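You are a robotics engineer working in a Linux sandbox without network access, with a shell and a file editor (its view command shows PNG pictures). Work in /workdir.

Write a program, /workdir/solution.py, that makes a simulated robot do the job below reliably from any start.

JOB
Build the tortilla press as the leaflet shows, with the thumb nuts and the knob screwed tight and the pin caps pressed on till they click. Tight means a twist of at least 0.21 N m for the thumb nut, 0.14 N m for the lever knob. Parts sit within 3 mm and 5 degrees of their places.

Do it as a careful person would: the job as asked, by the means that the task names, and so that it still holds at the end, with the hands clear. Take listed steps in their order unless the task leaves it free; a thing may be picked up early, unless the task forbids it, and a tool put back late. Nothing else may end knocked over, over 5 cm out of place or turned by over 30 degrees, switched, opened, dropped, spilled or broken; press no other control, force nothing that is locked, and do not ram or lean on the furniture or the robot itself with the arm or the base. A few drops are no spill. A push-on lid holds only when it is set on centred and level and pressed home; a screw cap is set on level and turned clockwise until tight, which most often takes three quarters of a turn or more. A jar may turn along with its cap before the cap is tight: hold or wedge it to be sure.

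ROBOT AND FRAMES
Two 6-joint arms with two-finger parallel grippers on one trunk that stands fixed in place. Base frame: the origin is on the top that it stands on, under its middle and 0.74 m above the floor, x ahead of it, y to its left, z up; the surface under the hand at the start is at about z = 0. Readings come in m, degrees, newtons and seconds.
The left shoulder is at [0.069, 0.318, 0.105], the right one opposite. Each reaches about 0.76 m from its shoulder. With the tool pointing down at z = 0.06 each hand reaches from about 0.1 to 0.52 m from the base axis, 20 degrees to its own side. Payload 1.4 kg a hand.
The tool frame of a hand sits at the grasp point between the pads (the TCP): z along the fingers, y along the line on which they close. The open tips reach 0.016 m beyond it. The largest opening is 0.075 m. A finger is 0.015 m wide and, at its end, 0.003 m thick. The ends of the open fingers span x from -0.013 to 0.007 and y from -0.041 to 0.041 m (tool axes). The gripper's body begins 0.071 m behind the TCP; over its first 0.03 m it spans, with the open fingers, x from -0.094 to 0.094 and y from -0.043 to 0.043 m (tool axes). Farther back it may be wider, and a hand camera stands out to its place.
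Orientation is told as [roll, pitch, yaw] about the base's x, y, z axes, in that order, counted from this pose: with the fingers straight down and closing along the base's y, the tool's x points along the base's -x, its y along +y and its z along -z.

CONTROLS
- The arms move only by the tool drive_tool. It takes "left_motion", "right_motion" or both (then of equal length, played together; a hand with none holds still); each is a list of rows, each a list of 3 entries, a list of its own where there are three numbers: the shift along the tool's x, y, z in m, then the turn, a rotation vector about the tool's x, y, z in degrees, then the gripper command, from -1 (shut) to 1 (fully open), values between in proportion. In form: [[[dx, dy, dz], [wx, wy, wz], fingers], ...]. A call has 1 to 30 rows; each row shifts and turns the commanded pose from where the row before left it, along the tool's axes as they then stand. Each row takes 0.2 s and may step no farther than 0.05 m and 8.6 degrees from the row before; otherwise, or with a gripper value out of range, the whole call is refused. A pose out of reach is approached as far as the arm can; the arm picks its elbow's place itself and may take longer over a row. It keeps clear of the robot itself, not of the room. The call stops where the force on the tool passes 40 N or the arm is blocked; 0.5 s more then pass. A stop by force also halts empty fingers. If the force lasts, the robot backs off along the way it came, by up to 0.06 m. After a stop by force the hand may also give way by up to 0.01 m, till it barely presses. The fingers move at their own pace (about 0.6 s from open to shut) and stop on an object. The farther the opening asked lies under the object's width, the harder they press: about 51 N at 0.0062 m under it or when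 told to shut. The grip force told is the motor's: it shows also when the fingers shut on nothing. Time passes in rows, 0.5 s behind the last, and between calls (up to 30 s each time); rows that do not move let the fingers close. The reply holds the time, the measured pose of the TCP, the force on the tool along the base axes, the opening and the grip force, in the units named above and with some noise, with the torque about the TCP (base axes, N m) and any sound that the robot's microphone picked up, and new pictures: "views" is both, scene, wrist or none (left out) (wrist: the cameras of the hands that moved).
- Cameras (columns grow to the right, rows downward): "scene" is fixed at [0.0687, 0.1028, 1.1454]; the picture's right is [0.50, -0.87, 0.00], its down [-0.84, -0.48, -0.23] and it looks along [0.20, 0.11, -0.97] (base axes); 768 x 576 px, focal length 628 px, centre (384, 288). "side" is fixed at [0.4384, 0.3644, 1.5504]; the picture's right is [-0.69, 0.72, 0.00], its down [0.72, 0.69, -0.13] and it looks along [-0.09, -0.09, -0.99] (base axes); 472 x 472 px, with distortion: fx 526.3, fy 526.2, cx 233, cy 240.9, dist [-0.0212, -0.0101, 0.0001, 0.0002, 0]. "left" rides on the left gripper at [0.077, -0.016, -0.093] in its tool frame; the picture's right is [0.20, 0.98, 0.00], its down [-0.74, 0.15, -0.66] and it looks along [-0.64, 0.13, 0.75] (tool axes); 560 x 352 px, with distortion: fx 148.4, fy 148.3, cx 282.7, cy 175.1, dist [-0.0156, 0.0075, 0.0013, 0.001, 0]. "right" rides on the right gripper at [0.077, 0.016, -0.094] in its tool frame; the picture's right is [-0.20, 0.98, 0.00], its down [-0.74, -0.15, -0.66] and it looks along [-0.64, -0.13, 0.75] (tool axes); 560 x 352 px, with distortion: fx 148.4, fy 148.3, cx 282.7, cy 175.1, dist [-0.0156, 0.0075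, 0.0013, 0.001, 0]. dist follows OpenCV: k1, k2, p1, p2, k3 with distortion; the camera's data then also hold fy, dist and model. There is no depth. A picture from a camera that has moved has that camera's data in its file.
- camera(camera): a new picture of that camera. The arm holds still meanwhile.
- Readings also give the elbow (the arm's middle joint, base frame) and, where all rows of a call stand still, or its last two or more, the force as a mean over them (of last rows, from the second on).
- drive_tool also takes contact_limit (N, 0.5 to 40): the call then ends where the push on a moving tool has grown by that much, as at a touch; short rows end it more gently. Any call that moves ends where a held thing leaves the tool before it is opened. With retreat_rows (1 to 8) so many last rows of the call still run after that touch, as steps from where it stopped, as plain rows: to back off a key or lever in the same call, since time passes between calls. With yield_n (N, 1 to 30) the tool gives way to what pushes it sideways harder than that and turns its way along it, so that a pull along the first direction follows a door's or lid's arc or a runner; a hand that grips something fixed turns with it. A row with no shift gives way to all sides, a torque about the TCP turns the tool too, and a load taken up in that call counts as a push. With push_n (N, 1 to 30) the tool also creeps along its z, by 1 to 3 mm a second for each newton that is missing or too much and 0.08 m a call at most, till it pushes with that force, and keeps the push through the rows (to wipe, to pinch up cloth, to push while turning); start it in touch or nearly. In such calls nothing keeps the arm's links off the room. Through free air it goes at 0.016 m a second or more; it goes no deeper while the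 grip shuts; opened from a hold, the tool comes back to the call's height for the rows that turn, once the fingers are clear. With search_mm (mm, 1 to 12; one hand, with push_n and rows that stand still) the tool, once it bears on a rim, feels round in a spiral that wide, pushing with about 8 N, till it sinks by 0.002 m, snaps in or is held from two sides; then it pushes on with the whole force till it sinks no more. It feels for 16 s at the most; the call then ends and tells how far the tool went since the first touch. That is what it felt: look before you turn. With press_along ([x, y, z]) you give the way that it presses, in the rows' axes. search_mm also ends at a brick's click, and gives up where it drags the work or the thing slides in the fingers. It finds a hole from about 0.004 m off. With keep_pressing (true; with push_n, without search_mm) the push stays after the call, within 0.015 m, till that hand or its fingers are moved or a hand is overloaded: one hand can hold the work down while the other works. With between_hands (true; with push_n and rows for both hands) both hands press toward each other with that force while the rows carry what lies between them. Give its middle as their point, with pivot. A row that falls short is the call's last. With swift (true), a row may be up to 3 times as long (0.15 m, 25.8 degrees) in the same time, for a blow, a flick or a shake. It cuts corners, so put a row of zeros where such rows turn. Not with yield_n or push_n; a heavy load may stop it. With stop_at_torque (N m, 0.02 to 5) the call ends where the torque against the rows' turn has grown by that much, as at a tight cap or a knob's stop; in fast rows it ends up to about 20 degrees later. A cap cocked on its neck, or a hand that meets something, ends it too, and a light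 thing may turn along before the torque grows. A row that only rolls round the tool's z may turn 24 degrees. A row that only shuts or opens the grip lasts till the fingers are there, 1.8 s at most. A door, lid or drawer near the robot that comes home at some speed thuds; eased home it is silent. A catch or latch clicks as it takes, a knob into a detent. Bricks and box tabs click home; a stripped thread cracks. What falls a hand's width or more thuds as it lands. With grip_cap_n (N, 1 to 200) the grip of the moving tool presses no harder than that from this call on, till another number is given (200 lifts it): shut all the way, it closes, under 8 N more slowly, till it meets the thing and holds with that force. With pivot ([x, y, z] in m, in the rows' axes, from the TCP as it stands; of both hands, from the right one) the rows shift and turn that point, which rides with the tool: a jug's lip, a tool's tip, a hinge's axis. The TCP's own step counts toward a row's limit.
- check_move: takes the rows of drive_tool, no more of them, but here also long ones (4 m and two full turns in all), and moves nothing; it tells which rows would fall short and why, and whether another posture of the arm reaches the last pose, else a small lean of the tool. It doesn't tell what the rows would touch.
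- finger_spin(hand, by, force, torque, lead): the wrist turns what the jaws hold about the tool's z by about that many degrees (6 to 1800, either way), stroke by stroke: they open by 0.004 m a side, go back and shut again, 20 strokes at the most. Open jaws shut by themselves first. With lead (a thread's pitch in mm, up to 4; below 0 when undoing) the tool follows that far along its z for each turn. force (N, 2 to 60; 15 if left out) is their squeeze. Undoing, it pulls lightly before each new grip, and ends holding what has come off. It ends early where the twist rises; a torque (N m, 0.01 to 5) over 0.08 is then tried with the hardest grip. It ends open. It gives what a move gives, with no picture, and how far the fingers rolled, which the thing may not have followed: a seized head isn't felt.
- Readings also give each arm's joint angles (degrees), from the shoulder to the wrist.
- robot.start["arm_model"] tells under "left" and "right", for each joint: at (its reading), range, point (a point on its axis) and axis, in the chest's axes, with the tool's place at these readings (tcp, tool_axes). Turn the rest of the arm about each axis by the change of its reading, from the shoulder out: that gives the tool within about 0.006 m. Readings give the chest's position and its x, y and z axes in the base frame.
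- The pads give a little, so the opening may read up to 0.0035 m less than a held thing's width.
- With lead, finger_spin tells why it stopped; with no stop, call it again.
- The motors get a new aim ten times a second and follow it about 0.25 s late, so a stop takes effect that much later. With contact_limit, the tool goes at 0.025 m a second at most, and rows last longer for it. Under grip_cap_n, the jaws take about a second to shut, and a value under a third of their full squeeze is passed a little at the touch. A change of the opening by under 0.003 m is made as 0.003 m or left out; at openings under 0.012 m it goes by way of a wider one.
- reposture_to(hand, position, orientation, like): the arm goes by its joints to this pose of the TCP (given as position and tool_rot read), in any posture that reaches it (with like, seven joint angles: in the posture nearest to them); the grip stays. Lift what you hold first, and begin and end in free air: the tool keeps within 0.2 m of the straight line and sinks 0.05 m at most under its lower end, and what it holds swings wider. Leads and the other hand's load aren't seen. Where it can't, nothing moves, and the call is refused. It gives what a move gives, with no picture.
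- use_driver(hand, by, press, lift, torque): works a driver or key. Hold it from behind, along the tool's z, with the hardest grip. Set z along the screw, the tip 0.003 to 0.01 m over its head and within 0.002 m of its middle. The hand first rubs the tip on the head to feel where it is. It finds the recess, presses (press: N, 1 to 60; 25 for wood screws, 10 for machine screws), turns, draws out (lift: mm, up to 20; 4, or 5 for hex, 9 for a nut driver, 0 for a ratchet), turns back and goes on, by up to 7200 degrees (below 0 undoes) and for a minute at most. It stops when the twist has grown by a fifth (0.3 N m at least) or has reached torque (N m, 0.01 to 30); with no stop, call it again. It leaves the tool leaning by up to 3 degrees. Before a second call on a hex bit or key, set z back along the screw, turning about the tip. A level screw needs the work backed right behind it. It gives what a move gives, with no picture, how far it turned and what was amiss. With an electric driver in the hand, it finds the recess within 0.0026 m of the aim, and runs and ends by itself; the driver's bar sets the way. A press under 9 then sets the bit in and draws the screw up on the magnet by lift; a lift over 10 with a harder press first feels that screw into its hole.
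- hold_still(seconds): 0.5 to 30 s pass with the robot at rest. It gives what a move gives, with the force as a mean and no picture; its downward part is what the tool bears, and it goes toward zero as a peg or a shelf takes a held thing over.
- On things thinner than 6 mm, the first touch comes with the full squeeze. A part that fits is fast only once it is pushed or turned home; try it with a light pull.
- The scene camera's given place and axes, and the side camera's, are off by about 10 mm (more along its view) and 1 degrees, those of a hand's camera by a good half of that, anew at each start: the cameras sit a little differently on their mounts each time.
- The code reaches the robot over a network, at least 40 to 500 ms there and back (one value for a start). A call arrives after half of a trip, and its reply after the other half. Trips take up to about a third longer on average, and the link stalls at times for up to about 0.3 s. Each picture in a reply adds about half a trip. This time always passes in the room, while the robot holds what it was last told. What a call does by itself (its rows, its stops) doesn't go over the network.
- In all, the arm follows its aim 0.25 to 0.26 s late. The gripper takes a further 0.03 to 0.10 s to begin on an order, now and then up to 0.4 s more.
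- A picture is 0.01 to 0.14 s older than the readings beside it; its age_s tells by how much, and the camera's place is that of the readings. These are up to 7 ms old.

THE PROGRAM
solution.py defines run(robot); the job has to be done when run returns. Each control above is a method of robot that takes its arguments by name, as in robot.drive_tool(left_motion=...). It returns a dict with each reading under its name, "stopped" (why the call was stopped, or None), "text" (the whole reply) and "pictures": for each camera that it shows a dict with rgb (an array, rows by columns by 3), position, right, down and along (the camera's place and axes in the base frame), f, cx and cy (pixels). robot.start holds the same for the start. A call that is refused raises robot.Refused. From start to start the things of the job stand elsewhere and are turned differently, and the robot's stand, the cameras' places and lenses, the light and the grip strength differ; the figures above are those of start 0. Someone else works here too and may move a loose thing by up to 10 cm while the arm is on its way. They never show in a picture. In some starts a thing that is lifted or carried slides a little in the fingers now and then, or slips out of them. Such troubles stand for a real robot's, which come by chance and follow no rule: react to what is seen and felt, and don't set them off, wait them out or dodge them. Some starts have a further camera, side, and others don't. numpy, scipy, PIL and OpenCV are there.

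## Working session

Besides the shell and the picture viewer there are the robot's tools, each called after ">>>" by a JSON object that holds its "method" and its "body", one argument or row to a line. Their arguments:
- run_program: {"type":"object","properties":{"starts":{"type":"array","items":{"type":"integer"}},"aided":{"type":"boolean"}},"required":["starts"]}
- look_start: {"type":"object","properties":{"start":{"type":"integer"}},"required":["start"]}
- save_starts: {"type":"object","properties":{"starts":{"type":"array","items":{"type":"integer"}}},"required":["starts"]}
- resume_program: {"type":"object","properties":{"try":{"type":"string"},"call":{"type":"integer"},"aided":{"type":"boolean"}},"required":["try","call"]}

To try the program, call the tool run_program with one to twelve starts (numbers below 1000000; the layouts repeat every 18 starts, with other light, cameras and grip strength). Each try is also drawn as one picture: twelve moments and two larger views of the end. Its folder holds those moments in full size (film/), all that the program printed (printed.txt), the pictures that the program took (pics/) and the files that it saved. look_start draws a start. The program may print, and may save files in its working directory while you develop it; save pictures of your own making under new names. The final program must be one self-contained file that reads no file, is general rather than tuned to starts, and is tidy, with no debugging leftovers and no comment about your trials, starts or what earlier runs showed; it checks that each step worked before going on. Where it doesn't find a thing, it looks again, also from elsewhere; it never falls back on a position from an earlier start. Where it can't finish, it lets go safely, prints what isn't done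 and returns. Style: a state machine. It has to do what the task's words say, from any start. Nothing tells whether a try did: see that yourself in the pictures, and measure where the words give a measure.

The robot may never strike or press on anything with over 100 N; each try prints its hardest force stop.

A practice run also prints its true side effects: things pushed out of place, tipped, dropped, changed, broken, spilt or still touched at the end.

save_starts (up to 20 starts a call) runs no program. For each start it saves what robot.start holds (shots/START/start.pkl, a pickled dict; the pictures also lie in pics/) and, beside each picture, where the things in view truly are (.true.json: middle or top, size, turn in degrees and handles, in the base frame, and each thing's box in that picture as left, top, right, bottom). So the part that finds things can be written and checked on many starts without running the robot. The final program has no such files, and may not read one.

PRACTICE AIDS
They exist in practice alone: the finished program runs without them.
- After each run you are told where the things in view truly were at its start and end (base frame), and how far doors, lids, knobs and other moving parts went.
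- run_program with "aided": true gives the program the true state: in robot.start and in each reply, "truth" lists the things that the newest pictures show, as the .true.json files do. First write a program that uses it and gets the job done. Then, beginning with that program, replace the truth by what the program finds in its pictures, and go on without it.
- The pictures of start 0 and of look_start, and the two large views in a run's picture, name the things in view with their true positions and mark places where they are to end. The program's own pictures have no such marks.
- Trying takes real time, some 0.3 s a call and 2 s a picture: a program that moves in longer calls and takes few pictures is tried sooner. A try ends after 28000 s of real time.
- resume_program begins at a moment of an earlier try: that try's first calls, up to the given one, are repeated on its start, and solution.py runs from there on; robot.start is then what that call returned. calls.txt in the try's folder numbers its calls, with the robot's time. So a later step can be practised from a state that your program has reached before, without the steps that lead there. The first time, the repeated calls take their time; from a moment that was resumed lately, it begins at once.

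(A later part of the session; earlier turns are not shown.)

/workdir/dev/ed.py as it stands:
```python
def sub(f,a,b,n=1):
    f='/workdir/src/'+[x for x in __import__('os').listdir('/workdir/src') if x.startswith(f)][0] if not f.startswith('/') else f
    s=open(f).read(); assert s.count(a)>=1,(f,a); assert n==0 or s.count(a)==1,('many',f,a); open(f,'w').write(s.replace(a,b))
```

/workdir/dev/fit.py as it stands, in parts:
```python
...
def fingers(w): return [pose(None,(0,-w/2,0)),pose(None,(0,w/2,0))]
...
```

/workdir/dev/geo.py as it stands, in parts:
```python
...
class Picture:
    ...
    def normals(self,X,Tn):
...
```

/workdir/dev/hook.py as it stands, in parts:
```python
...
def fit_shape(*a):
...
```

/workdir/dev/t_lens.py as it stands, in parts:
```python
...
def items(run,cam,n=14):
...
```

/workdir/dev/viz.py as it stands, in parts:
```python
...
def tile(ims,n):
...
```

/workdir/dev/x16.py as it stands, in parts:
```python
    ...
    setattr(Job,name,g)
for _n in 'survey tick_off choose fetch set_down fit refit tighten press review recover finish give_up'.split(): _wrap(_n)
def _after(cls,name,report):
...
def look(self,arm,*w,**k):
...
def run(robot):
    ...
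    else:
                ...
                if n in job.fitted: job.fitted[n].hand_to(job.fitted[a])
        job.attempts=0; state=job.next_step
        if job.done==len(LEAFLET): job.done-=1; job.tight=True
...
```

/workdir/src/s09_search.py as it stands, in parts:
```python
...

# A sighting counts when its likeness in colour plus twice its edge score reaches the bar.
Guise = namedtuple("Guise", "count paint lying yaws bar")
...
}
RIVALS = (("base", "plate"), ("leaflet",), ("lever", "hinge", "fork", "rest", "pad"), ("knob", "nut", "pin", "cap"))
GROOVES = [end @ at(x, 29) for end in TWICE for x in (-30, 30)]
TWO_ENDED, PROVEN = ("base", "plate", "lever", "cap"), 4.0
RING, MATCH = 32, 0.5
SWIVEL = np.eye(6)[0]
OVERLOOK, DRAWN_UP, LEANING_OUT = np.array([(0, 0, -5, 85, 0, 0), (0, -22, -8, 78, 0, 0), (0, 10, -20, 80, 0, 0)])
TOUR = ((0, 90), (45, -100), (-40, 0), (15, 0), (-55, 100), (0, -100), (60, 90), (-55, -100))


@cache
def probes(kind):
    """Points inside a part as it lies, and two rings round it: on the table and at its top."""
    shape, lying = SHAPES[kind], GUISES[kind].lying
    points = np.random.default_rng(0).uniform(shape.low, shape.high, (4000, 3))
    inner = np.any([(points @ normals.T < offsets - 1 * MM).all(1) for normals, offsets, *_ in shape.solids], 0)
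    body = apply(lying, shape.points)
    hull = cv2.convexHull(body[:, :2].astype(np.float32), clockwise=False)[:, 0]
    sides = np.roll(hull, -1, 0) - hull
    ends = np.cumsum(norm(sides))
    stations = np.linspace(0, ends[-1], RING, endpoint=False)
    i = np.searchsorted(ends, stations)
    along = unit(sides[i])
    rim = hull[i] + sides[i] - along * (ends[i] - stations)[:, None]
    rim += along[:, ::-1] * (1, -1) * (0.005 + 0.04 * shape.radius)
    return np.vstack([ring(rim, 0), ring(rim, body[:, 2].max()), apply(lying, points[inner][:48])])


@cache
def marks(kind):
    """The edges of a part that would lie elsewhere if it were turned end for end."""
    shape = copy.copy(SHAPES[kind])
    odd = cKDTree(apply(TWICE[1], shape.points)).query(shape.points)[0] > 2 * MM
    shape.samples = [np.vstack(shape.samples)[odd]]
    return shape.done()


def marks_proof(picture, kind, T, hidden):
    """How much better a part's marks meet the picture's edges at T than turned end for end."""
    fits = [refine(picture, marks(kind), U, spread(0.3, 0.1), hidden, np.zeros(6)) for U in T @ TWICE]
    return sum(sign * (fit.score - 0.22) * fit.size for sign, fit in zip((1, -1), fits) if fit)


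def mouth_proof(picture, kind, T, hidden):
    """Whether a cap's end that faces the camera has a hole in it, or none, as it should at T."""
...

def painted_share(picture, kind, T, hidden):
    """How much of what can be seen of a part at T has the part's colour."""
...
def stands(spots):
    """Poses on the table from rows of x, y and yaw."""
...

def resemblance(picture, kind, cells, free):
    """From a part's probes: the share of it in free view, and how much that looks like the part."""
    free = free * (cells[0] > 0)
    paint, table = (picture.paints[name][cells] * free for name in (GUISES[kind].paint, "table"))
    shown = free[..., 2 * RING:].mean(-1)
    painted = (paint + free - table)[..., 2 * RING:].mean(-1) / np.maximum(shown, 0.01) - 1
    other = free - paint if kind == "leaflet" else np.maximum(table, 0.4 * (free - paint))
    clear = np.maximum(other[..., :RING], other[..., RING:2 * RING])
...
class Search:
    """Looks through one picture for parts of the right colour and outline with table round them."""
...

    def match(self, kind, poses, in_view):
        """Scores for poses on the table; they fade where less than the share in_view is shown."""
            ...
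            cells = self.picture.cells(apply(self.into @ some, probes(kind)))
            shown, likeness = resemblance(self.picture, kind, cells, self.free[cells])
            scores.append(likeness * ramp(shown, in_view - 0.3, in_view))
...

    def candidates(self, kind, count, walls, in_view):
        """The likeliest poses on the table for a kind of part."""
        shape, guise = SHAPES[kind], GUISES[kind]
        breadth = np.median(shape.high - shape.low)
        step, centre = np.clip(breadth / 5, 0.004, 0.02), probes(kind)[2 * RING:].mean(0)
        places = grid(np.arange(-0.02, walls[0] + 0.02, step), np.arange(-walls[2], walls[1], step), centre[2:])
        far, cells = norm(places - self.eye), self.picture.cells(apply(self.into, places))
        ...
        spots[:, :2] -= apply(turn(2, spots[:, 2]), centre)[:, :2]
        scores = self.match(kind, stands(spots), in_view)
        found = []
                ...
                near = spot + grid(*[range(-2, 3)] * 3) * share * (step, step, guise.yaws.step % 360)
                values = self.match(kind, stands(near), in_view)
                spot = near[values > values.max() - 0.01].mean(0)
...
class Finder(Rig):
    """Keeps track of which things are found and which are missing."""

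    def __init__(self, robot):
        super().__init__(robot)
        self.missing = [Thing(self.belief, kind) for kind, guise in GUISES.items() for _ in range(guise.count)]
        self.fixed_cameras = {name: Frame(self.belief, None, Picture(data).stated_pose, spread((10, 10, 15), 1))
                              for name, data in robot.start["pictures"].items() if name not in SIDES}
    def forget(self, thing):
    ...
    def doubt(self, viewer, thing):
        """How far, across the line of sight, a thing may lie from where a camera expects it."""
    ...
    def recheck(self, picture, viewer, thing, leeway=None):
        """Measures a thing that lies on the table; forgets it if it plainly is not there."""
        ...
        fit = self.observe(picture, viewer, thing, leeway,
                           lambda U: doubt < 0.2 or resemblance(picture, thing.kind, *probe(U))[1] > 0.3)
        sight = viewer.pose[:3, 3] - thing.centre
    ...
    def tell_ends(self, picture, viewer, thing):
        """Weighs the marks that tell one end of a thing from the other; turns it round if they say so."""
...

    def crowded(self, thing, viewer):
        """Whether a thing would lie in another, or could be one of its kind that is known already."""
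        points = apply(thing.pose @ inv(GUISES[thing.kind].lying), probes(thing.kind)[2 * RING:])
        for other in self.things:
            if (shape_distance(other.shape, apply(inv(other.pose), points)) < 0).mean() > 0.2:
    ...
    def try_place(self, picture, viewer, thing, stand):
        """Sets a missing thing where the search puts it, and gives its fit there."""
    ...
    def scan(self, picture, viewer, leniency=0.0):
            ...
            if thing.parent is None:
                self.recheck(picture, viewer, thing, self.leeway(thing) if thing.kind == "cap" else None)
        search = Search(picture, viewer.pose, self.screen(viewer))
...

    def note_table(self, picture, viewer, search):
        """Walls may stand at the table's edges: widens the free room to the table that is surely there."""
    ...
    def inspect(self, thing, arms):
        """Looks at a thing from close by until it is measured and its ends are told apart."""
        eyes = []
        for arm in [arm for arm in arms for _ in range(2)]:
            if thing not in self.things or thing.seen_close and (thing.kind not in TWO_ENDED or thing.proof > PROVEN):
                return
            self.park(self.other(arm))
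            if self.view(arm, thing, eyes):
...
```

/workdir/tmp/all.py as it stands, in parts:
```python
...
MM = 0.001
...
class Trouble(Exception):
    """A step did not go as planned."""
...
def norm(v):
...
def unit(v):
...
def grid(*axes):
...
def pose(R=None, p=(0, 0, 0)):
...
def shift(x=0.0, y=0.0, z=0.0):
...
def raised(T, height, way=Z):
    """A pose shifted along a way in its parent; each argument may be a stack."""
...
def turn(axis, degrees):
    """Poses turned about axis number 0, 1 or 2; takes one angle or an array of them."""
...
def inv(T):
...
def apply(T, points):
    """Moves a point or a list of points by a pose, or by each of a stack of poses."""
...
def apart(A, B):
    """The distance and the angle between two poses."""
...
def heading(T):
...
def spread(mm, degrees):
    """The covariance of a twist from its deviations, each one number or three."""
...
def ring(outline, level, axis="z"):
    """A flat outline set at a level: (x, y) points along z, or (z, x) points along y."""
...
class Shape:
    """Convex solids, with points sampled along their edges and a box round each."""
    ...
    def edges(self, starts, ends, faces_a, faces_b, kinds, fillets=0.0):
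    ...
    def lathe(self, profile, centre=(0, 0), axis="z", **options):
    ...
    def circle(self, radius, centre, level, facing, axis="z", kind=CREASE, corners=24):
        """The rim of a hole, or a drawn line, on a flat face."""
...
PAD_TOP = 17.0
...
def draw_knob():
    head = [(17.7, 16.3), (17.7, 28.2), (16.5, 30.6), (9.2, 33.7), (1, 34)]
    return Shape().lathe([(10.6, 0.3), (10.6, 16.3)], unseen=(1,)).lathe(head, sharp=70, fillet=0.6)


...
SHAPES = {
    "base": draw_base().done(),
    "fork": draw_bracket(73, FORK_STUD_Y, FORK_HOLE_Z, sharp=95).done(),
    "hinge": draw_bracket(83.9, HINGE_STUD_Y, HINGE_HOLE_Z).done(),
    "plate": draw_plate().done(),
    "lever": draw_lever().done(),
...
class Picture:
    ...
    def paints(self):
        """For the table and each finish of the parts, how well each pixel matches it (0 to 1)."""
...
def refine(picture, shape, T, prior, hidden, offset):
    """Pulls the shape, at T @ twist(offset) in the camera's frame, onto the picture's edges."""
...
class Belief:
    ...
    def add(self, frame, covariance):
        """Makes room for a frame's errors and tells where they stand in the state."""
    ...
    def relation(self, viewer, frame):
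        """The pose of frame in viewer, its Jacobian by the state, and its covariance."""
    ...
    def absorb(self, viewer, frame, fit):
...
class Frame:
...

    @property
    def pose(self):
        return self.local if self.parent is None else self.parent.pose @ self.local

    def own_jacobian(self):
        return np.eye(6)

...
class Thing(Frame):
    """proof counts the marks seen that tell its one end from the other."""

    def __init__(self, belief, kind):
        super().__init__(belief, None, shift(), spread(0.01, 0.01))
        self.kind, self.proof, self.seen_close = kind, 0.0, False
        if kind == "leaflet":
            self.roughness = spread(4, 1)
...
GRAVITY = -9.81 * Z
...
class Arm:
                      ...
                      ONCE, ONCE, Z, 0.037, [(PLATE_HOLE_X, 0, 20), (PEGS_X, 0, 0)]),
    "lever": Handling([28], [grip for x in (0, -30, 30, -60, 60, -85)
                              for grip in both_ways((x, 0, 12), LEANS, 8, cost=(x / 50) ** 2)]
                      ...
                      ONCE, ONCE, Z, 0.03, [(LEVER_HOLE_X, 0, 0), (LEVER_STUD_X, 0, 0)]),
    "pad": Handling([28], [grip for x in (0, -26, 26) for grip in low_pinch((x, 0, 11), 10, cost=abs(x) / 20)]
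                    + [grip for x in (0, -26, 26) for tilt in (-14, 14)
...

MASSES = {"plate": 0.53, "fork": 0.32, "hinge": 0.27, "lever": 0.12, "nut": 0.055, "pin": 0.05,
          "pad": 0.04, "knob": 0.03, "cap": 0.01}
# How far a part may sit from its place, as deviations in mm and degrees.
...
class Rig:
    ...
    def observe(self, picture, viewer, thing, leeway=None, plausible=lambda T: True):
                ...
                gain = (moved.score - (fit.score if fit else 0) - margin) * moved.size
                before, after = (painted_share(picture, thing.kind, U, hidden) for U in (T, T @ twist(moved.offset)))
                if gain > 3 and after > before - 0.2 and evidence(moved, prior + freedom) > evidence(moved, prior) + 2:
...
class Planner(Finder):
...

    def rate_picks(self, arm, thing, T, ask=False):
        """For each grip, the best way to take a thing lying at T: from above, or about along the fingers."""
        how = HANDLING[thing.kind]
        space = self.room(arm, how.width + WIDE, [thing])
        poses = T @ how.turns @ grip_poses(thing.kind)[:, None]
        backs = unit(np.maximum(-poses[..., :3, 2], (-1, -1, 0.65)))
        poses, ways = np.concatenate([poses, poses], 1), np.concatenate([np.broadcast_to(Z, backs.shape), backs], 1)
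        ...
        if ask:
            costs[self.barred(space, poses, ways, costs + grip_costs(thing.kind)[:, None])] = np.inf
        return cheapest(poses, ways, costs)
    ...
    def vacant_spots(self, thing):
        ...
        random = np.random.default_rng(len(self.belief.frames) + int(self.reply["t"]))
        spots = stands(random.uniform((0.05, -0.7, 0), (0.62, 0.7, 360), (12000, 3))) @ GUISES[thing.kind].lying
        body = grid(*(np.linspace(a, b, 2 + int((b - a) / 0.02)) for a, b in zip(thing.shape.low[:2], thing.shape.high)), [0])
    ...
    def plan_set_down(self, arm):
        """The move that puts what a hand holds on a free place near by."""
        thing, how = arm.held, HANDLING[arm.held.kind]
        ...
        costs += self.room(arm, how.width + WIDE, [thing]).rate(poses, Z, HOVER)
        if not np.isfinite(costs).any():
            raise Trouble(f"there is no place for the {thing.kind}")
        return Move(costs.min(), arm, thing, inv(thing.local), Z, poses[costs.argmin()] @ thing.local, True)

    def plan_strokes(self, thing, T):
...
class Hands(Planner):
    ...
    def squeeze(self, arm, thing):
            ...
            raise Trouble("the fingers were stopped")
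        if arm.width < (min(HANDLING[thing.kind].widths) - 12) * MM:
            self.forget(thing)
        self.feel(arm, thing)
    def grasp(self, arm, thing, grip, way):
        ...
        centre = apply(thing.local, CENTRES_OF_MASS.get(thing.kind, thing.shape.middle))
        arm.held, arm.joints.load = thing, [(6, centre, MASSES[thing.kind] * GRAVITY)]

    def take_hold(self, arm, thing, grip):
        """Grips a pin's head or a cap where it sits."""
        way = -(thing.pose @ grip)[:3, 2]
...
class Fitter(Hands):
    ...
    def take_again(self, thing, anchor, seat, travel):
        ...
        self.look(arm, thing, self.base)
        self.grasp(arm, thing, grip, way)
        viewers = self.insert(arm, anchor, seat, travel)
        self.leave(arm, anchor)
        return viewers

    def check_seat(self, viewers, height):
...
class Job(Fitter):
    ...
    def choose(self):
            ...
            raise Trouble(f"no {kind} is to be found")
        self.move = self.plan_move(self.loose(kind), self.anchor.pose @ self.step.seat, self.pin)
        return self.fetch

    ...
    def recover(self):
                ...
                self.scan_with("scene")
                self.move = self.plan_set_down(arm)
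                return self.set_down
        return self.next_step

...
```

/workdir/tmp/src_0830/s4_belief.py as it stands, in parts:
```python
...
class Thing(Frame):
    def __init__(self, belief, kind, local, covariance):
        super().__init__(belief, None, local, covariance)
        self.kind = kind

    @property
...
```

```bash
cd /workdir/dev; export OMP_NUM_THREADS=1; head -22 ../src/s01*.py; sed -n '/^def pose/,/^$/p' ../src/s01*.py; sed -n '/_BALLS = /,/^$/p' ../src/s05*.py | head -40;  sed -n '/def hand_balls/,/^$/p;/def supposing/,/^$/p;/def command/,/^$/p' ../src/s05*.py; sed -n '/^def draw_bracket/,/^def draw_nut/p' ../src/s02*.py; grep -n "GUISES\|probes(" ../src/*.py hook.py x16.py | cut -c1-110
```

```text
"""Builds the tortilla press with two arms.

The parts are found in the pictures by fitting edge models of them. One Kalman filter holds the
places of the parts together with the errors of the arms and cameras. A planner picks hands, grips
and paths, and a state machine goes through the leaflet's steps, checking each one.

Lengths are in m and angles in degrees, but the part drawings are in mm and twists hold radians.
"""
import copy
import itertools
from collections import namedtuple
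from contextlib import contextmanager, suppress
from functools import cache, cached_property

import cv2
import numpy as np
from scipy.sparse.csgraph import dijkstra
from scipy.spatial import cKDTree
from scipy.spatial.distance import cdist
from scipy.spatial.transform import Rotation

MM = 0.001
def pose(R=None, p=(0, 0, 0)):
    T = np.eye(4)
    if R is not None:
        T[:3, :3] = R
    T[:3, 3] = p
    return T

LINK_BALLS = {
    1: [(0, 0, z, 0.05) for z in (0.06, 0.12, 0.18, 0.23)],
    2: [(0, 0, 0, 0.06), (0, 0, 0.055, 0.055)] + [(x, 0, 0.06, 0.045) for x in (0.06, 0.11, 0.16, 0.21)],
    3: [(0, 0, 0, 0.048), (0.03, 0, 0.06, 0.038), (0.074, 0, 0.04, 0.04), (0.074, 0, 0.075, 0.043)],
}
FINGER_BALLS = np.array([
    (x, r, z, r) for z, r, back, count in ((14.4, 1.5, -6.5, 3), (8, 2.1, -11.5, 4), (2, 2.6, -17, 4),
                                           (-5, 3.2, -23.5, 4), (-13, 4, -31, 4), (-23, 6, -41, 4),
                                           (-34, 8.5, -52, 3), (-47, 12, -66, 3), (-62, 12.7, -80, 3))
    for x in np.linspace(back + r, 6.2 - r, count)]) * MM
PALM_BALLS = np.array(
    [(x, y, -86, 16) for x in (-72, -51, -30, -9) for y in (-31, -10, 10, 31)]
    + [(x, y, z, 4) for x in (-85, 4) for y in (-44, 44) for z in (-75, -97)]) * MM
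MOTOR_BALLS = np.array([(-44, 0, z, 34) for z in (-110, -135, -160, -185)]) * MM

    def supposing(self, q):
        """Believes for a while that the arm stands at other joint angles."""
        joints = self.joints
        before = joints.q, joints.play, joints.local
        joints.move_to(q)
        yield
        joints.q, joints.play, joints.local = before

    def command(self, q, push=None):
        """The aim that brings the soft joints to q under their load, pushing with a force if told."""
        aim = q + self.bias - joint_torques(q, self.joints.load) / NM_PER_DEGREE
        if push is not None:
            aim += joint_torques(q, [(6, PINCH, push)]) * (1 / NM_PER_DEGREE + self.joints.sag)
        return aim

    def hand_balls(self, opening):
        """The balls that cover the hand; the palm's come first."""
        lens = self.camera.local[:3, 3] - self.camera.local[:3, 2] * 0.011
        stalk = [np.r_[lens + share * ((-0.044, 0, -0.12) - lens), 0.009] for share in (0.22, 0.4, 0.58)]
        finger = FINGER_BALLS + (0, opening / 2, 0, 0)
        return np.vstack([PALM_BALLS, finger, finger * (1, -1, 1, 1), MOTOR_BALLS, np.r_[lens, 0.024], stalk])

def draw_bracket(reach, stud_y, hole_z, **foot):
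    shape = Shape().prism(oblong(-18, 18, -reach, reach, 5.2), 0.6, FOOT, **foot)
    ear = oblong(FOOT, hole_z + EAR_ABOVE_HOLE, -13.8, 13.8, (4.7, 0, 0, 4.7))
    for side in (-1, 1):
        shape.circle(3.8, (0, side * stud_y), FOOT, 1)
        shape.prism(ear, side * EAR_INSIDE, side * EAR_OUTSIDE, "y")
        shape.circle(4.8, (hole_z, 0), side * EAR_INSIDE, -side, "y")
        shape.circle(4.8, (hole_z, 0), side * EAR_OUTSIDE, side, "y")
    return shape


def draw_plate():
    shape = Shape(2).prism(oblong(-90, 90, -90, 90, 12), 0.9, 17.2, rounding=12)
    shape.prism(oblong(18, RIB_TOP, -75, 132, (4.7, 4.7, 0, 4.7)), -14.1, 14.1, "y", fillet=0.6)
    for side in (-1, 1):
        shape.circle(4.4, (HINGE_HOLE_Z, PLATE_HOLE_X), side * 14.1, side, "y")
        stud(shape, (PEGS_X + side * 25, 0), RIB_TOP, PEG_TOP, 3.75)
    return shape


def draw_lever():
    shape = Shape().prism(oblong(0.4, LEVER_TOP + 0.2, -123.5, 123.5, 5), -14, 14, "y", fillet=0.5)
    for side in (-1, 1):
        shape.circle(4.3, (LEVER_HOLE_Z, LEVER_HOLE_X), side * 14, side, "y")
    return stud(shape, (LEVER_STUD_X, 0), LEVER_TOP, LEVER_STUD_TOP)


def draw_pad():
    shape = Shape().prism(oblong(-40, 40, -14, 14, 5), 0.7, PAD_TOP, rounding=5)
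    return shape.circle(4.65, (-25, 0), PAD_TOP, 1).circle(4.65, (25, 0), PAD_TOP, 1)


def draw_nut():
../src/s09_search.py:7:GUISES = {
../src/s09_search.py:31:def probes(kind):
../src/s09_search.py:33:    shape, lying = SHAPES[kind], GUISES[kind].lying
../src/s09_search.py:78:    points = apply(T @ inv(GUISES[kind].lying), probes(kind)[2 * RING:])
../src/s09_search.py:81:    return picture.paints[GUISES[kind].paint][cells][shown].sum() / (shown.sum() + 1)
../src/s09_search.py:104:    paint, table = (picture.paints[name][cells] * free for name in (GUISES[kind].pain
../src/s09_search.py:127:            cells = self.picture.cells(apply(self.into @ some, probes(kind)))
../src/s09_search.py:134:        shape, guise = SHAPES[kind], GUISES[kind]
../src/s09_search.py:136:        step, centre = np.clip(breadth / 5, 0.004, 0.02), probes(kind)[2 * RING:].mea
../src/s09_search.py:162:        self.missing = [Thing(self.belief, kind) for kind, guise in GUISES.items() fo
../src/s09_search.py:180:        hidden, guise = self.screen(viewer, [thing]), GUISES[thing.kind]
../src/s09_search.py:183:            points = apply(T @ inv(guise.lying), probes(thing.kind))
../src/s09_search.py:218:        points = apply(thing.pose @ inv(GUISES[thing.kind].lying), probes(thing.kind)
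../src/s09_search.py:228:        guise = GUISES[thing.kind]
../src/s09_search.py:248:            if fit and score + 2 * fit.score > GUISES[kind].bar - leniency:
../src/s09_search.py:249:                yield score + 2 * fit.score - GUISES[kind].bar, kind, stand
../src/s10_plan.py:144:        spots = stands(random.uniform((0.05, -0.7, 0), (0.62, 0.7, 360), (12000, 3))) @
../src/s12_job.py:292:        lying = GUISES[thing.kind].lying
```

```bash
cd /workdir/dev; export OMP_NUM_THREADS=1; python - <<'E'
from ed import *
sub('s01',"from contextlib import contextmanager, suppress\n","from contextlib import contextmanager, suppress\nfrom dataclasses import dataclass, replace\n")
sub('s02',"""    return shape.circle(4.65, (-25, 0), PAD_TOP, 1).circle(4.65, (25, 0), PAD_TOP, 1)
""","""    for x in (-25, 25):
        shape.circle(4.65, (x, 0), PAD_TOP, 1).circle(4.65, (x, 0), 0.7, -1)
    return shape
""")
sub('s02',"""    return Shape().lathe([(10.6, 0.3), (10.6, 16.3)], unseen=(1,)).lathe(head, sharp=70, fillet=0.6)
""","""    shape = Shape().lathe([(10.6, 0.3), (10.6, 16.3)], unseen=(1,)).lathe(head, sharp=70, fillet=0.6)
    return shape.circle(3.1, (0, 0), 0.3, -1, corners=12)
""")
sub('s04','''    """proof counts the marks seen that tell its one end from the other."""
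''','''    """proof counts the marks seen that tell its one end from the other; lie says which side is up."""

    proof, lie, lie_unsure, seen_close = 0.0, 0, False, False
''')
sub('s04',"        self.kind, self.proof, self.seen_close = kind, 0.0, False\n","        self.kind = kind\n")
sub('s04','''    @property
    def centre(self):''','''    @property
    def guise(self):
        return GUISES[self.kind][self.lie]

    @property
    def centre(self):''')

s=open('/workdir/src/s09_search.py').read()
a=s.index("# A sighting counts"); b=s.index("RIVALS =")
s=s[:a]+'''RING, MATCH = 32, 0.5


@dataclass(eq=False)
class Guise:
    """A way in which a kind of part lies on the table, and the yaws that tell its turns apart.

    A sighting counts when its likeness in colour plus twice its edge score reaches the bar.
    """

    kind: str
    paint: str
    bar: float
    yaws: range
    lying: np.ndarray
    wobble: float = 0.05

    @property
    def upright(self):
        return self.lying[2, 2] > 0.8

    def tipped(self, axis, degrees, yaws):
        """The same part after it has tumbled about one of its axes."""
        turned = turn(axis, degrees)
        lowest = apply(turned, SHAPES[self.kind].points)[:, 2].min()
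        return replace(self, yaws=yaws, lying=raised(turned, 0.3 * MM - lowest), wobble=2.0)

    @cached_property
    def probes(self):
        """Two rings round the part, on the table and at its top, and then points inside it."""
        shape = SHAPES[self.kind]
        points = np.random.default_rng(0).uniform(shape.low, shape.high, (4000, 3))
        inner = np.any([(points @ normals.T < offsets - 1 * MM).all(1) for normals, offsets, *_ in shape.solids], 0)
        body = apply(self.lying, shape.points)
        hull = cv2.convexHull(body[:, :2].astype(np.float32), clockwise=False)[:, 0]
        sides = np.roll(hull, -1, 0) - hull
        ends = np.cumsum(norm(sides))
        stations = np.linspace(0, ends[-1], RING, endpoint=False)
        i = np.searchsorted(ends, stations)
        along = unit(sides[i])
        rim = hull[i] + sides[i] - along * (ends[i] - stations)[:, None]
        rim += along[:, ::-1] * (1, -1) * (0.005 + 0.04 * shape.radius)
        return np.vstack([ring(rim, 0), ring(rim, body[:, 2].max()), apply(self.lying, points[inner][:48])])

    def probes_at(self, T):
        return apply(T @ inv(self.lying), self.probes)


def guises(kind, paint, bar, yaws, *tumbles, lying=shift()):
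    first = Guise(kind, paint, bar, yaws, lying)
    return kind, [first] + [first.tipped(*tumble) for tumble in tumbles]


ROUND, HALF_TURN, FULL_TURN = range(0, 360, 360), range(0, 180, 15), range(0, 360, 12)
GUISES = dict([
    guises("base", "wood", 2.0, range(-90, 90, 10)),
    guises("plate", "wood", 1.85, range(0, 360, 10)),
    guises("leaflet", "print", 1.9, range(-42, 43, 7), lying=turn(1, 30)),
    guises("lever", "wood", 1.85, range(0, 180, 5), *[(0, side, range(0, 180, 5)) for side in (90, -90)]),
    guises("hinge", "light", 1.85, range(0, 180, 9), (1, 96, FULL_TURN)),
    guises("fork", "dark", 1.7, range(0, 180, 9), (1, 93, FULL_TURN)),
    guises("rest", "wood", 1.6, range(0, 180, 10)),
    guises("pad", "light", 2.0, HALF_TURN, (0, 90, HALF_TURN)),
    guises("knob", "red", 1.9, ROUND, (0, 180, ROUND), (0, 90, FULL_TURN), (0, 67, FULL_TURN)),
    guises("nut", "brass", 1.8, ROUND, (0, 180, ROUND), (0, 90, HALF_TURN), (0, -90, HALF_TURN)),
    guises("pin", "dark", 1.35, FULL_TURN, (0, 9, FULL_TURN), (0, -90, range(0, 45, 15)), lying=at(z=11.2)),
    guises("cap", "red", 1.4, range(-60, 90, 60), (0, 90, range(0, 45, 15)), lying=at(z=11.1)),
])
COUNTS = {"nut": 4, "pin": 2, "cap": 2}
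'''+s[b:]
a=s.index("@cache\ndef probes"); b=s.index("@cache\ndef marks")
s=s[:a]+s[b:]
open('/workdir/src/s09_search.py','w').write(s)
sub('s09','''"cap"), 4.0
RING, MATCH = 32, 0.5
''','''"cap"), 4.0
''')
sub('s09','''def marks_proof(''','''def edge_proof(fit):
    """How many more edges a fit meets than it would by chance."""
    return (fit.score - 0.22) * fit.size if fit else 0.0


def marks_proof(''')
sub('s09','''    fits = [refine(picture, marks(kind), U, spread(0.3, 0.1), hidden, np.zeros(6)) for U in T @ TWICE]
    return sum(sign * (fit.score - 0.22) * fit.size for sign, fit in zip((1, -1), fits) if fit)
''','''    as_is, turned = (refine(picture, marks(kind), U, spread(0.3, 0.1), hidden, np.zeros(6)) for U in T @ TWICE)
    return edge_proof(as_is) - edge_proof(turned)
''')
sub('s09','''def painted_share(picture, kind, T, hidden):''','''def painted_share(picture, guise, T, hidden):''')
sub('s09','''    points = apply(T @ inv(GUISES[kind].lying), probes(kind)[2 * RING:])
''','''    points = guise.probes_at(T)[2 * RING:]
''')
sub('s09',"picture.paints[GUISES[kind].paint][cells][shown]","picture.paints[guise.paint][cells][shown]")
sub('s08',"painted_share(picture, thing.kind, U, hidden)","painted_share(picture, thing.guise, U, hidden)")
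sub('s09',"def resemblance(picture, kind, cells, free):","def resemblance(picture, guise, cells, free):")
sub('s09',"for name in (GUISES[kind].paint,","for name in (guise.paint,")
sub('s09','''free - paint if kind == "leaflet"''','''free - paint if guise.kind == "leaflet"''')
sub('s09',"def match(self, kind, poses, in_view):","def match(self, guise, poses, in_view):")
sub('s09',"some, probes(kind)))","some, guise.probes))")
sub('s09',"resemblance(self.picture, kind, cells,","resemblance(self.picture, guise, cells,")
sub('s09','''    def candidates(self, kind, count, walls, in_view):
        """The likeliest poses on the table for a kind of part."""
        shape, guise = SHAPES[kind], GUISES[kind]
''','''    def candidates(self, guise, count, low, high, in_view):
        """The likeliest poses for a part on the table between two corners."""
        shape = SHAPES[guise.kind]
''')
sub('s09',"0.004, 0.02), probes(kind)[2 * RING:].mean(0)","0.004, 0.02), guise.probes[2 * RING:].mean(0)")
sub('s09',"grid(np.arange(-0.02, walls[0] + 0.02, step), np.arange(-walls[2], walls[1], step), centre[2:])","grid(np.arange(low[0], high[0], step), np.arange(low[1], high[1], step), centre[2:])")
sub('s09',"scores = self.match(kind, stands(spots), in_view)","scores = self.match(guise, stands(spots), in_view)")
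sub('s09',"values = self.match(kind, stands(near), in_view)","values = self.match(guise, stands(near), in_view)")
sub('s09','''    """Keeps track of which things are found and which are missing."""''','''    """Keeps track of which things are found and which are missing; the kinds in handled may have tumbled."""''')
sub('s09',"""for kind, guise in GUISES.items() for _ in range(guise.count)]
""","""for kind in GUISES for _ in range(COUNTS.get(kind, 1))]
        self.handled = set()
""")
sub('s09','''        hidden, guise = self.screen(viewer, [thing]), GUISES[thing.kind]

        def probe(T):
            points = apply(T @ inv(guise.lying), probes(thing.kind))
''','''        if thing.lie_unsure and norm(viewer.pose[:3, 3] - thing.centre) < 0.25 + thing.shape.radius:
            self.tell_lie(picture, viewer, thing)
        hidden, guise = self.screen(viewer, [thing]), thing.guise

        def probe(T):
            points = guise.probes_at(T)
''')
sub('s09',"resemblance(picture, thing.kind, *probe(U))","resemblance(picture, guise, *probe(U))")
sub('s09','''    def crowded(self, thing, viewer):''','''    def tell_lie(self, picture, viewer, thing):
        """Tries each way in which a thing could lie where it is seen, and believes the one that meets most edges."""
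        hidden, centre, trials = self.screen(viewer, [thing]), thing.centre, []
        search = Search(picture, viewer.pose, hidden)
        for lie, guise in enumerate(GUISES[thing.kind]):
            for stand in search.candidates(guise, 1, centre - 0.02, centre + 0.02, 0.9):
                fit = fit_shape(picture, thing.shape, search.into @ stand @ guise.lying, spread(2, 2), hidden)
                trials.append((edge_proof(fit), lie, stand))
        (second, *_), (best, lie, stand) = sorted([(0.0, -1, None), (0.0, -2, None)] + trials)[-2:]
        if best > PROVEN:
            self.things.remove(thing)
            fit = self.try_place(picture, viewer, thing, lie, stand)
            self.adopt(picture, viewer, thing, fit)
            thing.lie_unsure = best - second < PROVEN

    def crowded(self, thing, viewer):''')
sub('s09',"        points = apply(thing.pose @ inv(GUISES[thing.kind].lying), probes(thing.kind)[2 * RING:])\n","        points = thing.guise.probes_at(thing.pose)[2 * RING:]\n")
open('/workdir/tmp/done','w')
E
grep -n "def try_place" -A52 ../src/s09*.py | head -5; cat hook.py | sed -n 1,200p | grep -n "scan\|forget\|offers\|persistent" 
```

```text
283:    def try_place(self, picture, viewer, thing, stand):
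284-        """Sets a missing thing where the search puts it, and gives its fit there."""
285-        guise = GUISES[thing.kind]
286-        thing.put(None, stand @ guise.lying, spread(0.01, 0.01))
287-        thing.blur(thing.looseness((60, 60, 0.15), (0.05, 0.05, 0.45 * guise.yaws.step)))
64:    def persistent_id(self,o):
69:    def persistent_load(self,i): return DEV['robot'] if i=='robot' else globals()[i[6:]]
88:_forget=Finder.forget
89:def forget(self,t): L('FORGET',t.kind,t.centre/MM); _forget(self,t)
90:Finder.forget=forget
91:_scan=Finder.scan
92:def scan(self,*a,**k):
93:    before=list(self.missing); t0=time.process_time(); _scan(self,*a,**k)
95:Finder.scan=scan
```

```bash
cd /workdir/dev; export OMP_NUM_THREADS=1; python - <<'E'
from ed import *
sub('s09','''        if thing.lie_unsure and norm(viewer.pose[:3, 3] - thing.centre) < 0.25 + thing.shape.radius:
            self.tell_lie(picture, viewer, thing)
''','')
s=open('/workdir/src/s09_search.py').read()
a=s.index("    def tell_lie("); b=s.index("    def note_table(")
s=s[:a]+'''    def tell_lie(self, picture, viewer, thing):
        """From close by, finds a thing anew in the lie that meets most edges; tells whether any did."""
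        hidden, centre = self.screen(viewer, [thing]), thing.centre
        if norm(viewer.pose[:3, 3] - centre) > 0.25 + thing.shape.radius:
            return False
        search, trials = Search(picture, viewer.pose, hidden), [(0.0, -1, None), (0.0, -2, None)]
        for lie, guise in enumerate(GUISES[thing.kind]):
            for stand in search.candidates(guise, 1, centre - 0.02, centre + 0.02, 0.9):
                fit = fit_shape(picture, thing.shape, search.into @ stand @ guise.lying, spread(2, 2), hidden)
                trials.append((edge_proof(fit), lie, stand))
        (second, *_), (best, lie, stand) = sorted(trials)[-2:]
        if best > PROVEN:
            self.forget(thing)
            self.adopt(picture, viewer, thing, lie, stand)
            thing.lie_unsure = best - second < PROVEN
        return best > PROVEN

    def crowded(self, thing, viewer):
        """Whether a thing would lie in another, or could be one of its kind that is known already."""
        points = thing.guise.probes_at(thing.pose)[2 * RING:]
        for other in self.things:
            if (shape_distance(other.shape, apply(inv(other.pose), points)) < 0).mean() > 0.2:
                return True
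            if other.kind == thing.kind and norm(other.centre - thing.centre) < 0.015 + 2.5 * self.doubt(viewer, other):
                return True
        return False

    def try_place(self, picture, viewer, thing, lie, stand):
        """Sets a missing thing where the search puts it, and gives its fit there."""
        thing.lie = lie
        guise, wobble = thing.guise, thing.guise.wobble
        thing.put(None, stand @ guise.lying, spread(0.01, 0.01))
        thing.blur(thing.looseness((60, 60, 0.14 + wobble / 5), (wobble, wobble, 0.45 * guise.yaws.step)))
        if self.crowded(thing, viewer):
            return None
        T, _, prior = self.belief.relation(viewer, thing)
        sight = unit(inv(T)[:3, 3] - thing.shape.middle)
        located = np.pad(np.eye(3) - np.outer(sight, sight), (0, 3)) / (0.002 + 0.045 * thing.shape.radius) ** 2
        fit = fit_shape(picture, thing.shape, T, np.linalg.inv(np.linalg.inv(prior) + located), self.screen(viewer))
        return fit if fit and fit.score > GOOD_FIT and fit.size > 15 else None

    def adopt(self, picture, viewer, thing, lie, stand):
        """Counts a missing thing as found where the search puts it, if it fits there."""
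        fit = self.try_place(picture, viewer, thing, lie, stand)
        if fit:
            self.belief.absorb(viewer, thing, fit)
            self.missing.remove(thing)
            self.things.append(thing)
            thing.proof, thing.seen_close, thing.lie_unsure = 0.0, False, thing.kind in self.handled
            self.tell_ends(picture, viewer, thing)

    def offers(self, picture, viewer, search, kind, leniency):
        """Places where a missing kind of part seems to lie, as (merit, kind, lie, stand)."""
        wanted, in_view = [thing for thing in self.missing if thing.kind == kind], 0.9 - leniency
        corners = (-0.02, -self.walls[2]), (self.walls[0] + 0.02, self.walls[1])
        for lie, guise in enumerate(GUISES[kind][:None if kind in self.handled else 1] if wanted else []):
            places = search.candidates(guise, len(wanted) + 2, *corners, in_view)
            if kind == "pin" and lie == 0:
                places += [t.pose @ groove for t in self.things if t.kind == "rest" for groove in GROOVES]
            for stand in places:
                score = search.match(guise, stand[None], in_view)[0]
                fit = score > MATCH and self.try_place(picture, viewer, wanted[0], lie, stand)
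                if fit and score + 2 * fit.score > guise.bar - leniency:
                    yield score + 2 * fit.score - guise.bar, kind, lie, stand

    def scan(self, picture, viewer, leniency=0.0):
        """Checks the known things in a picture, and looks through it for the missing ones."""
        for thing in sorted(self.things, key=largest_first):
            if thing.parent is None and not (thing.lie_unsure and self.tell_lie(picture, viewer, thing)):
                self.recheck(picture, viewer, thing, self.leeway(thing) if thing.rolls else None)
        search = Search(picture, viewer.pose, self.screen(viewer))
        self.note_table(picture, viewer, search)
        for kinds in RIVALS:
            offers = [offer for kind in kinds for offer in self.offers(picture, viewer, search, kind, leniency)]
            for _, kind, lie, stand in sorted(offers, key=lambda offer: -offer[0]):
                thing = next((thing for thing in self.missing if thing.kind == kind), None)
                if thing:
                    self.adopt(picture, viewer, thing, lie, stand)
            if offers:
                search = Search(picture, viewer.pose, self.screen(viewer))

'''+s[b:]
open('/workdir/src/s09_search.py','w').write(s)
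sub('s09',"self.leeway(thing) if thing.rolls else None","self.leeway(thing) if thing.kind == \"cap\" else None")
sub('s09','''        """Looks at a thing from close by until it is measured and its ends are told apart."""
        eyes = []
        for arm in [arm for arm in arms for _ in range(2)]:
            if thing not in self.things or thing.seen_close and (thing.kind not in TWO_ENDED or thing.proof > PROVEN):
                return
''','''        """Looks at a thing from close by until it is measured and its lie and its ends are told."""
        eyes = []
        for arm in [arm for arm in arms for _ in range(2)]:
            told = not thing.lie_unsure and (thing.kind not in TWO_ENDED or thing.proof > PROVEN)
            if thing not in self.things or thing.seen_close and told:
                return
''')
E
sed -n 55,110p hook.py
```

```text
        if k!='leaflet': add_thing(rig,k,T)
    if leaflet: add_thing(rig,'leaflet',shift(*leaflet[:2])@turn(2,leaflet[2])@shift(-0.0965)@turn(1,27),8)
def add_thing(rig,k,T,mm=2):
    th=Thing(rig.belief,k,T,spread(0.01,0.01)); th.blur(th.looseness((mm,mm,0.15),(0.05,0.05,mm*0.6))); rig.things.append(th); return th
def truth_report(rig,*kinds):
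    for t in rig.reply.get('truth',[]):
        k,T=truth_pose(t)
        if k in kinds: L('TRUTH',{a:b for a,b in t.items() if a not in('box',)})
class _P(pickle.Pickler):
    def persistent_id(self,o):
        if o is DEV.get('robot'): return 'robot'
        if isinstance(o,type) and globals().get(o.__name__) is o and o.__module__==__name__: return 'class:'+o.__name__
        return None
class _U(pickle.Unpickler):
    def persistent_load(self,i): return DEV['robot'] if i=='robot' else globals()[i[6:]]
def checkpoint(obj,rig,tag=''):
    rig.call('hold_still',seconds=0.5); DEV['robot']=rig.robot; keep=rig.reply; rig.reply={k:v for k,v in keep.items() if k!='pictures'}
    with open(f"cp{DEV['calls']:04d}_{DEV['t']:.2f}.pkl",'wb') as f: _P(f).dump((DEV['calls'],obj))
    rig.reply=keep; L('CHECKPOINT',tag)
def restore(robot):
    if robot.start['t']<0.5: return None
    DEV['robot']=robot; start=os.getcwd().split('_')[-1]
    files=sorted(f for f in glob.glob(f"/workdir/runs/*_{start}/cp*.pkl") if abs(float(f.split('_')[-1][:-4])-robot.start['t'])<0.011)
    DEV['calls'],obj=_U(open(files[-1],'rb')).load(); [setattr(a.joints,'load',[]) for a in obj.arms if not isinstance(a.joints.load,list)]; L('restored',files[-1]); return obj
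_drive=Rig.drive
def drive(self,plans,**o):
    q0={a:(a.q.copy(),a.aim.copy()) for a in plans}
    st=_drive(self,plans,**o)
    if st and 'torque' not in st:
        for a,p in plans.items():
            L('PLAN from',q0[a][0].round(1),'now',a.q.round(1)); [L('  row',i+1,x[0].round(1),(a.as_read(x[0])[:3,3]/MM).round(0)) for i,x in enumerate(p[:30])]
    return st
Rig.drive=drive
_forget=Finder.forget
def forget(self,t): L('FORGET',t.kind,t.centre/MM); _forget(self,t)
Finder.forget=forget
_scan=Finder.scan
def scan(self,*a,**k):
    before=list(self.missing); t0=time.process_time(); _scan(self,*a,**k)
    L('SCAN found',[(t.kind,(t.centre[:2]/MM).round().tolist()) for t in self.things if t in before],'missing',[t.kind for t in self.missing],f'{time.process_time()-t0:.1f}s')
Finder.scan=scan

_permits=Rig.permits
def permits(self,arm,qs):
    DEV['calls']+=1; r=self.robot.check_move(**{arm.name+'_motion':rows_for(arm,[(q,arm.opening) for q in qs])}); L('ASK',arm.name,qs[-1].round(),r['text'][:120]); return 'fall short' not in r['text']
Rig.permits=permits
```

```bash
cd /workdir/dev; export OMP_NUM_THREADS=1; python - <<'E'
from ed import *
sub('s07','''"lever": Handling([28], ''','''"lever": Handling((28, 22), ''')
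sub('s07','''"pad": Handling([28], ''','''"pad": Handling((28, 17), ''')
sub('s07','''
MASSES = {''','''

def all_round(points, depth, **options):
    """Grips from every side about one closing line; those cost more that cannot set the part upright."""
    poses = [grip.pose @ roll for point in points for grip in pinch(point, range(0, 360, 9), depth, **options)
             for roll in TWICE]
    return [Grip(T, 4.0 * (T[2, 2] > -0.7)) for T in poses]


TUMBLED_GRIPS = {"fork": all_round([(0, 0, 45), (0, 0, 75)], 6), "hinge": all_round([(0, 0, 25), (0, 0, 35)], 6),
                 "lever": all_round([(-30, 0, 11), (30, 0, 11)], 8, tilt=90),
                 "pad": all_round([(-26, 0, 8.5), (26, 0, 8.5)], 8, tilt=90),
                 "nut": all_round([(0, 0, 8), (0, 0, 11)], 10.5), "knob": all_round([(0, 0, 22)], 9),
                 "pin": all_round([(0, 7, 0)], 10.5, yaw=90), "cap": all_round([(0, -3, 0), (0, 3, 0)], 10.5, yaw=90)}

MASSES = {''')
sub('s10','''    def rate_picks(self, arm, thing, T, ask=False):
        """For each grip, the best way to take a thing lying at T: from above, or about along the fingers."""
        how = HANDLING[thing.kind]
        space = self.room(arm, how.width + WIDE, [thing])
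        poses = T @ how.turns @ grip_poses(thing.kind)[:, None]
''','''    def rate_picks(self, arm, thing, T, ask=False, tumbled=False):
        """For each grip, the best way to take a thing lying at T: from above, or about along the fingers."""
        how = HANDLING[thing.kind]
        space = self.room(arm, how.width + WIDE, [] if tumbled else [thing])
        grips, grip_costs = map(np.array, zip(*(TUMBLED_GRIPS[thing.kind] if tumbled else how.grips)))
        poses = T @ how.turns @ grips[:, None]
''')
sub('s10',"costs + grip_costs(thing.kind)[:, None])] = np.inf","costs + grip_costs[:, None])] = np.inf")
sub('s10',"@ GUISES[thing.kind].lying","@ GUISES[thing.kind][0].lying")
sub('s10','''        """The move that puts what a hand holds on a free place near by."""''','''        """The move that puts what a hand holds upright on a free place near by, if there is one."""''')
sub('s10','''        if not np.isfinite(costs).any():
            raise Trouble(f"there is no place for the {thing.kind}")
        return Move(costs.min(), arm, thing, inv(thing.local), Z, poses[costs.argmin()] @ thing.local, True)
''','''        if np.isfinite(costs).any():
            return Move(costs.min(), arm, thing, inv(thing.local), Z, poses[costs.argmin()] @ thing.local, True)
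        return None

    def plan_righting(self, thing):
        """The best grip on a part that has tumbled."""
        moves = []
        for arm in self.arms:
            poses, ways, costs = self.rate_picks(arm, thing, thing.pose, ask=True, tumbled=True)
            costs = costs + 2 * (1 + poses[:, 2, 2]) + [grip.cost for grip in TUMBLED_GRIPS[thing.kind]]
            i = costs.argmin()
            moves.append(Move(costs[i], arm, thing, inv(thing.pose) @ poses[i], ways[i], thing.pose, True))
        move = min(moves, key=lambda move: move.cost)
        if move.cost > 100:
            raise Trouble(f"no hand can take the tumbled {thing.kind}")
        return move

    def plan_hand_over(self, arm):
        """A posture in which a hand offers its part, and the grip by which the other hand can take it there."""
        thing, other, how = arm.held, self.other(arm), HANDLING[arm.held.kind]
        random, poses = np.random.default_rng(int(self.reply["t"])), np.tile(shift(), (6000, 1, 1))
        poses[:, :3, :3] = Rotation.from_quat(random.normal(size=(len(poses), 4))).as_matrix()
        poses[:, :3, 3] = random.uniform((0.22, -0.12, 0.12), (0.45, 0.12, 0.26), (len(poses), 3))
        qs = arm.solve(poses)
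        qs = qs[arm.slack(qs) > 10][:300]
        qs = qs[self.space(arm).clearance(qs) > 0.03]
        grips = how.turns @ grip_poses(thing.kind)[:, None]
        in_reach = other.slack(other.solve((arm.frames(qs)[-1] @ thing.local)[:, None, None] @ grips)) > 8
        plans = []
        for q in qs[np.argsort(-in_reach.sum((1, 2)))[:40]]:
            with arm.supposing(q):
                poses, space = thing.pose @ grips, self.space(other, how.width + WIDE, [thing])
                costs = space.rate(poses, -poses[..., :3, 2], HOVER) + grip_costs(thing.kind)[:, None]
                plans.append((costs.min(), q, grips.reshape(-1, 4, 4)[costs.argmin()]))
        cost, q, grip = min(plans, key=lambda plan: plan[0], default=(np.inf, None, None))
        if cost > 100:
            raise Trouble(f"the hands cannot pass the {thing.kind} over")
        return q, grip
''')
sub('s11',"        if arm.width < (min(HANDLING[thing.kind].widths) - 12) * MM:\n","        if arm.width < (min(HANDLING[thing.kind].widths) - 12) * MM and thing is not self.other(arm).held:\n")
sub('s11',"        arm.held, arm.joints.load = thing, [(6, centre, MASSES[thing.kind] * GRAVITY)]\n","        arm.held, arm.joints.load = thing, [(6, centre, MASSES[thing.kind] * GRAVITY)]\n        thing.lie, thing.lie_unsure = 0, False\n        self.handled.add(thing.kind)\n")
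sub('s12','''        self.move = self.plan_move(self.loose(kind), self.anchor.pose @ self.step.seat, self.pin)
''','''        upright = [thing for thing in self.loose(kind) if thing.guise.upright]
        if upright:
            self.move = self.plan_move(upright, self.anchor.pose @ self.step.seat, self.pin)
        else:
            self.move = self.plan_righting(self.loose(kind)[0])
''')
sub('s12','''        self.grasp(arm, thing, grip, way)
        self.draw_off(arm, way)
        self.look(arm, thing)
        return self.set_down if self.move.is_relay else self.fit
''','''        upright = thing.guise.upright
        self.grasp(arm, thing, grip, way)
        self.draw_off(arm, way)
        self.look(arm, thing)
        if not upright:
            return self.put_away
        return self.set_down if self.move.is_relay else self.fit

    def put_away(self):
        """Finds a place on the table for the held part, unless its grip cannot set it upright."""
        move = self.plan_set_down(self.move.arm)
        self.move = move or self.move
        return self.set_down if move else self.hand_over

    def hand_over(self):
        """Has the other hand take the held part by a proper grip."""
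        giver, taker, thing = self.move.arm, self.other(self.move.arm), self.move.thing
        self.attempts += 1
        q, grip = self.plan_hand_over(giver)
        self.travel(giver, q)
        self.look(giver, thing)
        way = -(thing.pose @ grip)[:3, 2]
        self.travel(taker, self.reach(taker, raised(thing.pose @ grip, HOVER, way)), HANDLING[thing.kind].width + WIDE)
        if not self.look(taker, thing):
            raise Trouble(f"the {taker.name} hand does not see the {thing.kind}")
        self.grasp(taker, thing, grip, way)
        giver.held, giver.joints.load, self.move = None, [], self.move._replace(arm=taker)
        self.let_go(giver)
        self.draw_off(giver, -giver.hand.pose[:3, 2])
        self.park(giver)
        self.look(taker, thing)
        return self.put_away
''')
sub('s12','''        lying = GUISES[thing.kind].lying
        thing.put(None, shift(*thing.pose[:2, 3]) @ turn(2, heading(thing.pose)) @ lying, spread(0.01, 0.01))
''','''        stand = shift(*thing.pose[:2, 3]) @ turn(2, heading(thing.pose))
        thing.put(None, stand @ thing.guise.lying, spread(0.01, 0.01))
''')
sub('s12','''                self.move = self.plan_set_down(arm)
                return self.set_down
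''','''                self.move = self.move._replace(arm=arm, thing=arm.held)
                return self.put_away
''')
sub('s12','''                    self.move = self.plan_set_down(arm)
                    self.set_down()
''','''                    self.move = self.plan_set_down(arm) or self.move
                    self.set_down()
''')
sub('s10',"grips, grip_costs = map(np.array,","grips, extras = map(np.array,")
sub('s10',"costs + grip_costs[:, None])] = np.inf","costs + extras[:, None])] = np.inf")
E
sed -i "s/'survey tick_off choose fetch set_down/'survey tick_off choose fetch put_away hand_over set_down/; s/job.attempts=0; state=job.next_step/job.attempts=0; state=job.next_step; vars(job).setdefault('handled',set(HANDLING))/" x16.py
cat t_pick.py | head -40; cat t_plan.py
```

```text
from t_plan import *
def miscal(rig,rng):
    for a in rig.arms:
        a.foot.local=a.mount@twist(rng.normal(0,1,6)*np.r_[7*MM,7*MM,3*MM,0.7*DEG,0.7*DEG,0.5*DEG])
        a.joints.offsets=rng.normal(0,1,6)*(0.5,1,1.5,2.5,2,3.5); a.joints.move_to(a.q)
        a.camera.local=a.camera.local@twist(rng.normal(0,1,6)*np.r_[3.5*MM,4.5*MM,9*MM,0,0,0])
if __name__=='__main__':
  for s in range(18):
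    rng=np.random.default_rng(s); res={}
    for n in range(8):
        rig=world(s); miscal(rig,rng)
        for i,t in enumerate(rig.things):
            if t.kind in HANDLING:
                c=min((rig.rate_picks(a,t,t.pose).costs+grip_costs(t.kind)).min() for a in rig.arms)
                res.setdefault((i,t.kind),[]).append(c)
    print(s,*[f"{k}@{(rig.things[i].centre[:2]/MM).round().astype(int).tolist()}:{np.median(c):.1f}/{np.isinf(c).sum()}" for (i,k),c in res.items() if max(c)>5.5],flush=True)
from t_s2 import *
def world(s):
    rig=Hands(Fake(load_start(s))); truth=load_truth(s); b=[T for k,T in truth if k=='base'][0]
    truth.append(('leaflet',shift(b[0,3]+0.175,b[1,3])@turn(1,30)))
    for k,T in truth:
        t=next((t for t in rig.missing if t.kind==k),None)
        if t: rig.missing.remove(t); t.put(None,T,spread(1,1)); rig.things.append(t)
    rig.walls=np.array([b[0,3]+0.35,b[1,3]+0.68,0.68-b[1,3]]); rig.park=lambda a:None; rig.set_fingers=lambda a,o:None; return rig
def lean(T): return np.degrees(np.arccos(-T[2,2]))
if __name__=='__main__':
  for s in map(int,sys.argv[1:]):
    rig=world(s); fitted={'base':next(t for t in rig.things if t.kind=='base')}; out=[]; t0=time.time()
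    for st in LEAFLET:
        T=fitted[st.anchor].pose@st.seat; loose=[t for t in rig.things if t.kind==st.kind and t not in fitted.values()]
        pin=fitted[st.name[:-3]+'pin'] if st.kind=='cap' else None; o=st.kind+':'
        try:
            for n in range(3):
                P0={t:t.pose for t in loose}; m=rig.plan_move(loose,T,pin); m.thing.local=m.place; o+=f"{'~' if m.is_relay else ''}{m.arm.name[0].upper()}{m.cost:.1f}"+('/' if m.way[2]<0.999 else ''); g=rig.space(m.arm,HANDLING[st.kind].width+WIDE).zone_gap(m.arm.solve(raised(P0[m.thing]@m.grip,np.array([0,HOVER]),m.way))).min(); o+=f'<{g/MM:.0f}>' if g<0.022 else ''
                if not m.is_relay: break
            th=m.thing; th.local=T
        except Trouble: o+='FAIL'; th=loose[0]; th.local=T
        fitted[st.name]=th
        if st.kind in SCREWED:
            try: p=rig.plan_strokes(th,T); o+=f"({p.arm.name[0]}{p.sweep}@{lean(p.grip):.0f})"
            except Trouble: o+='(NOTURN)'
        out.append(o)
    print(s,f'{time.time()-t0:.0f}s',*out,flush=True)
```

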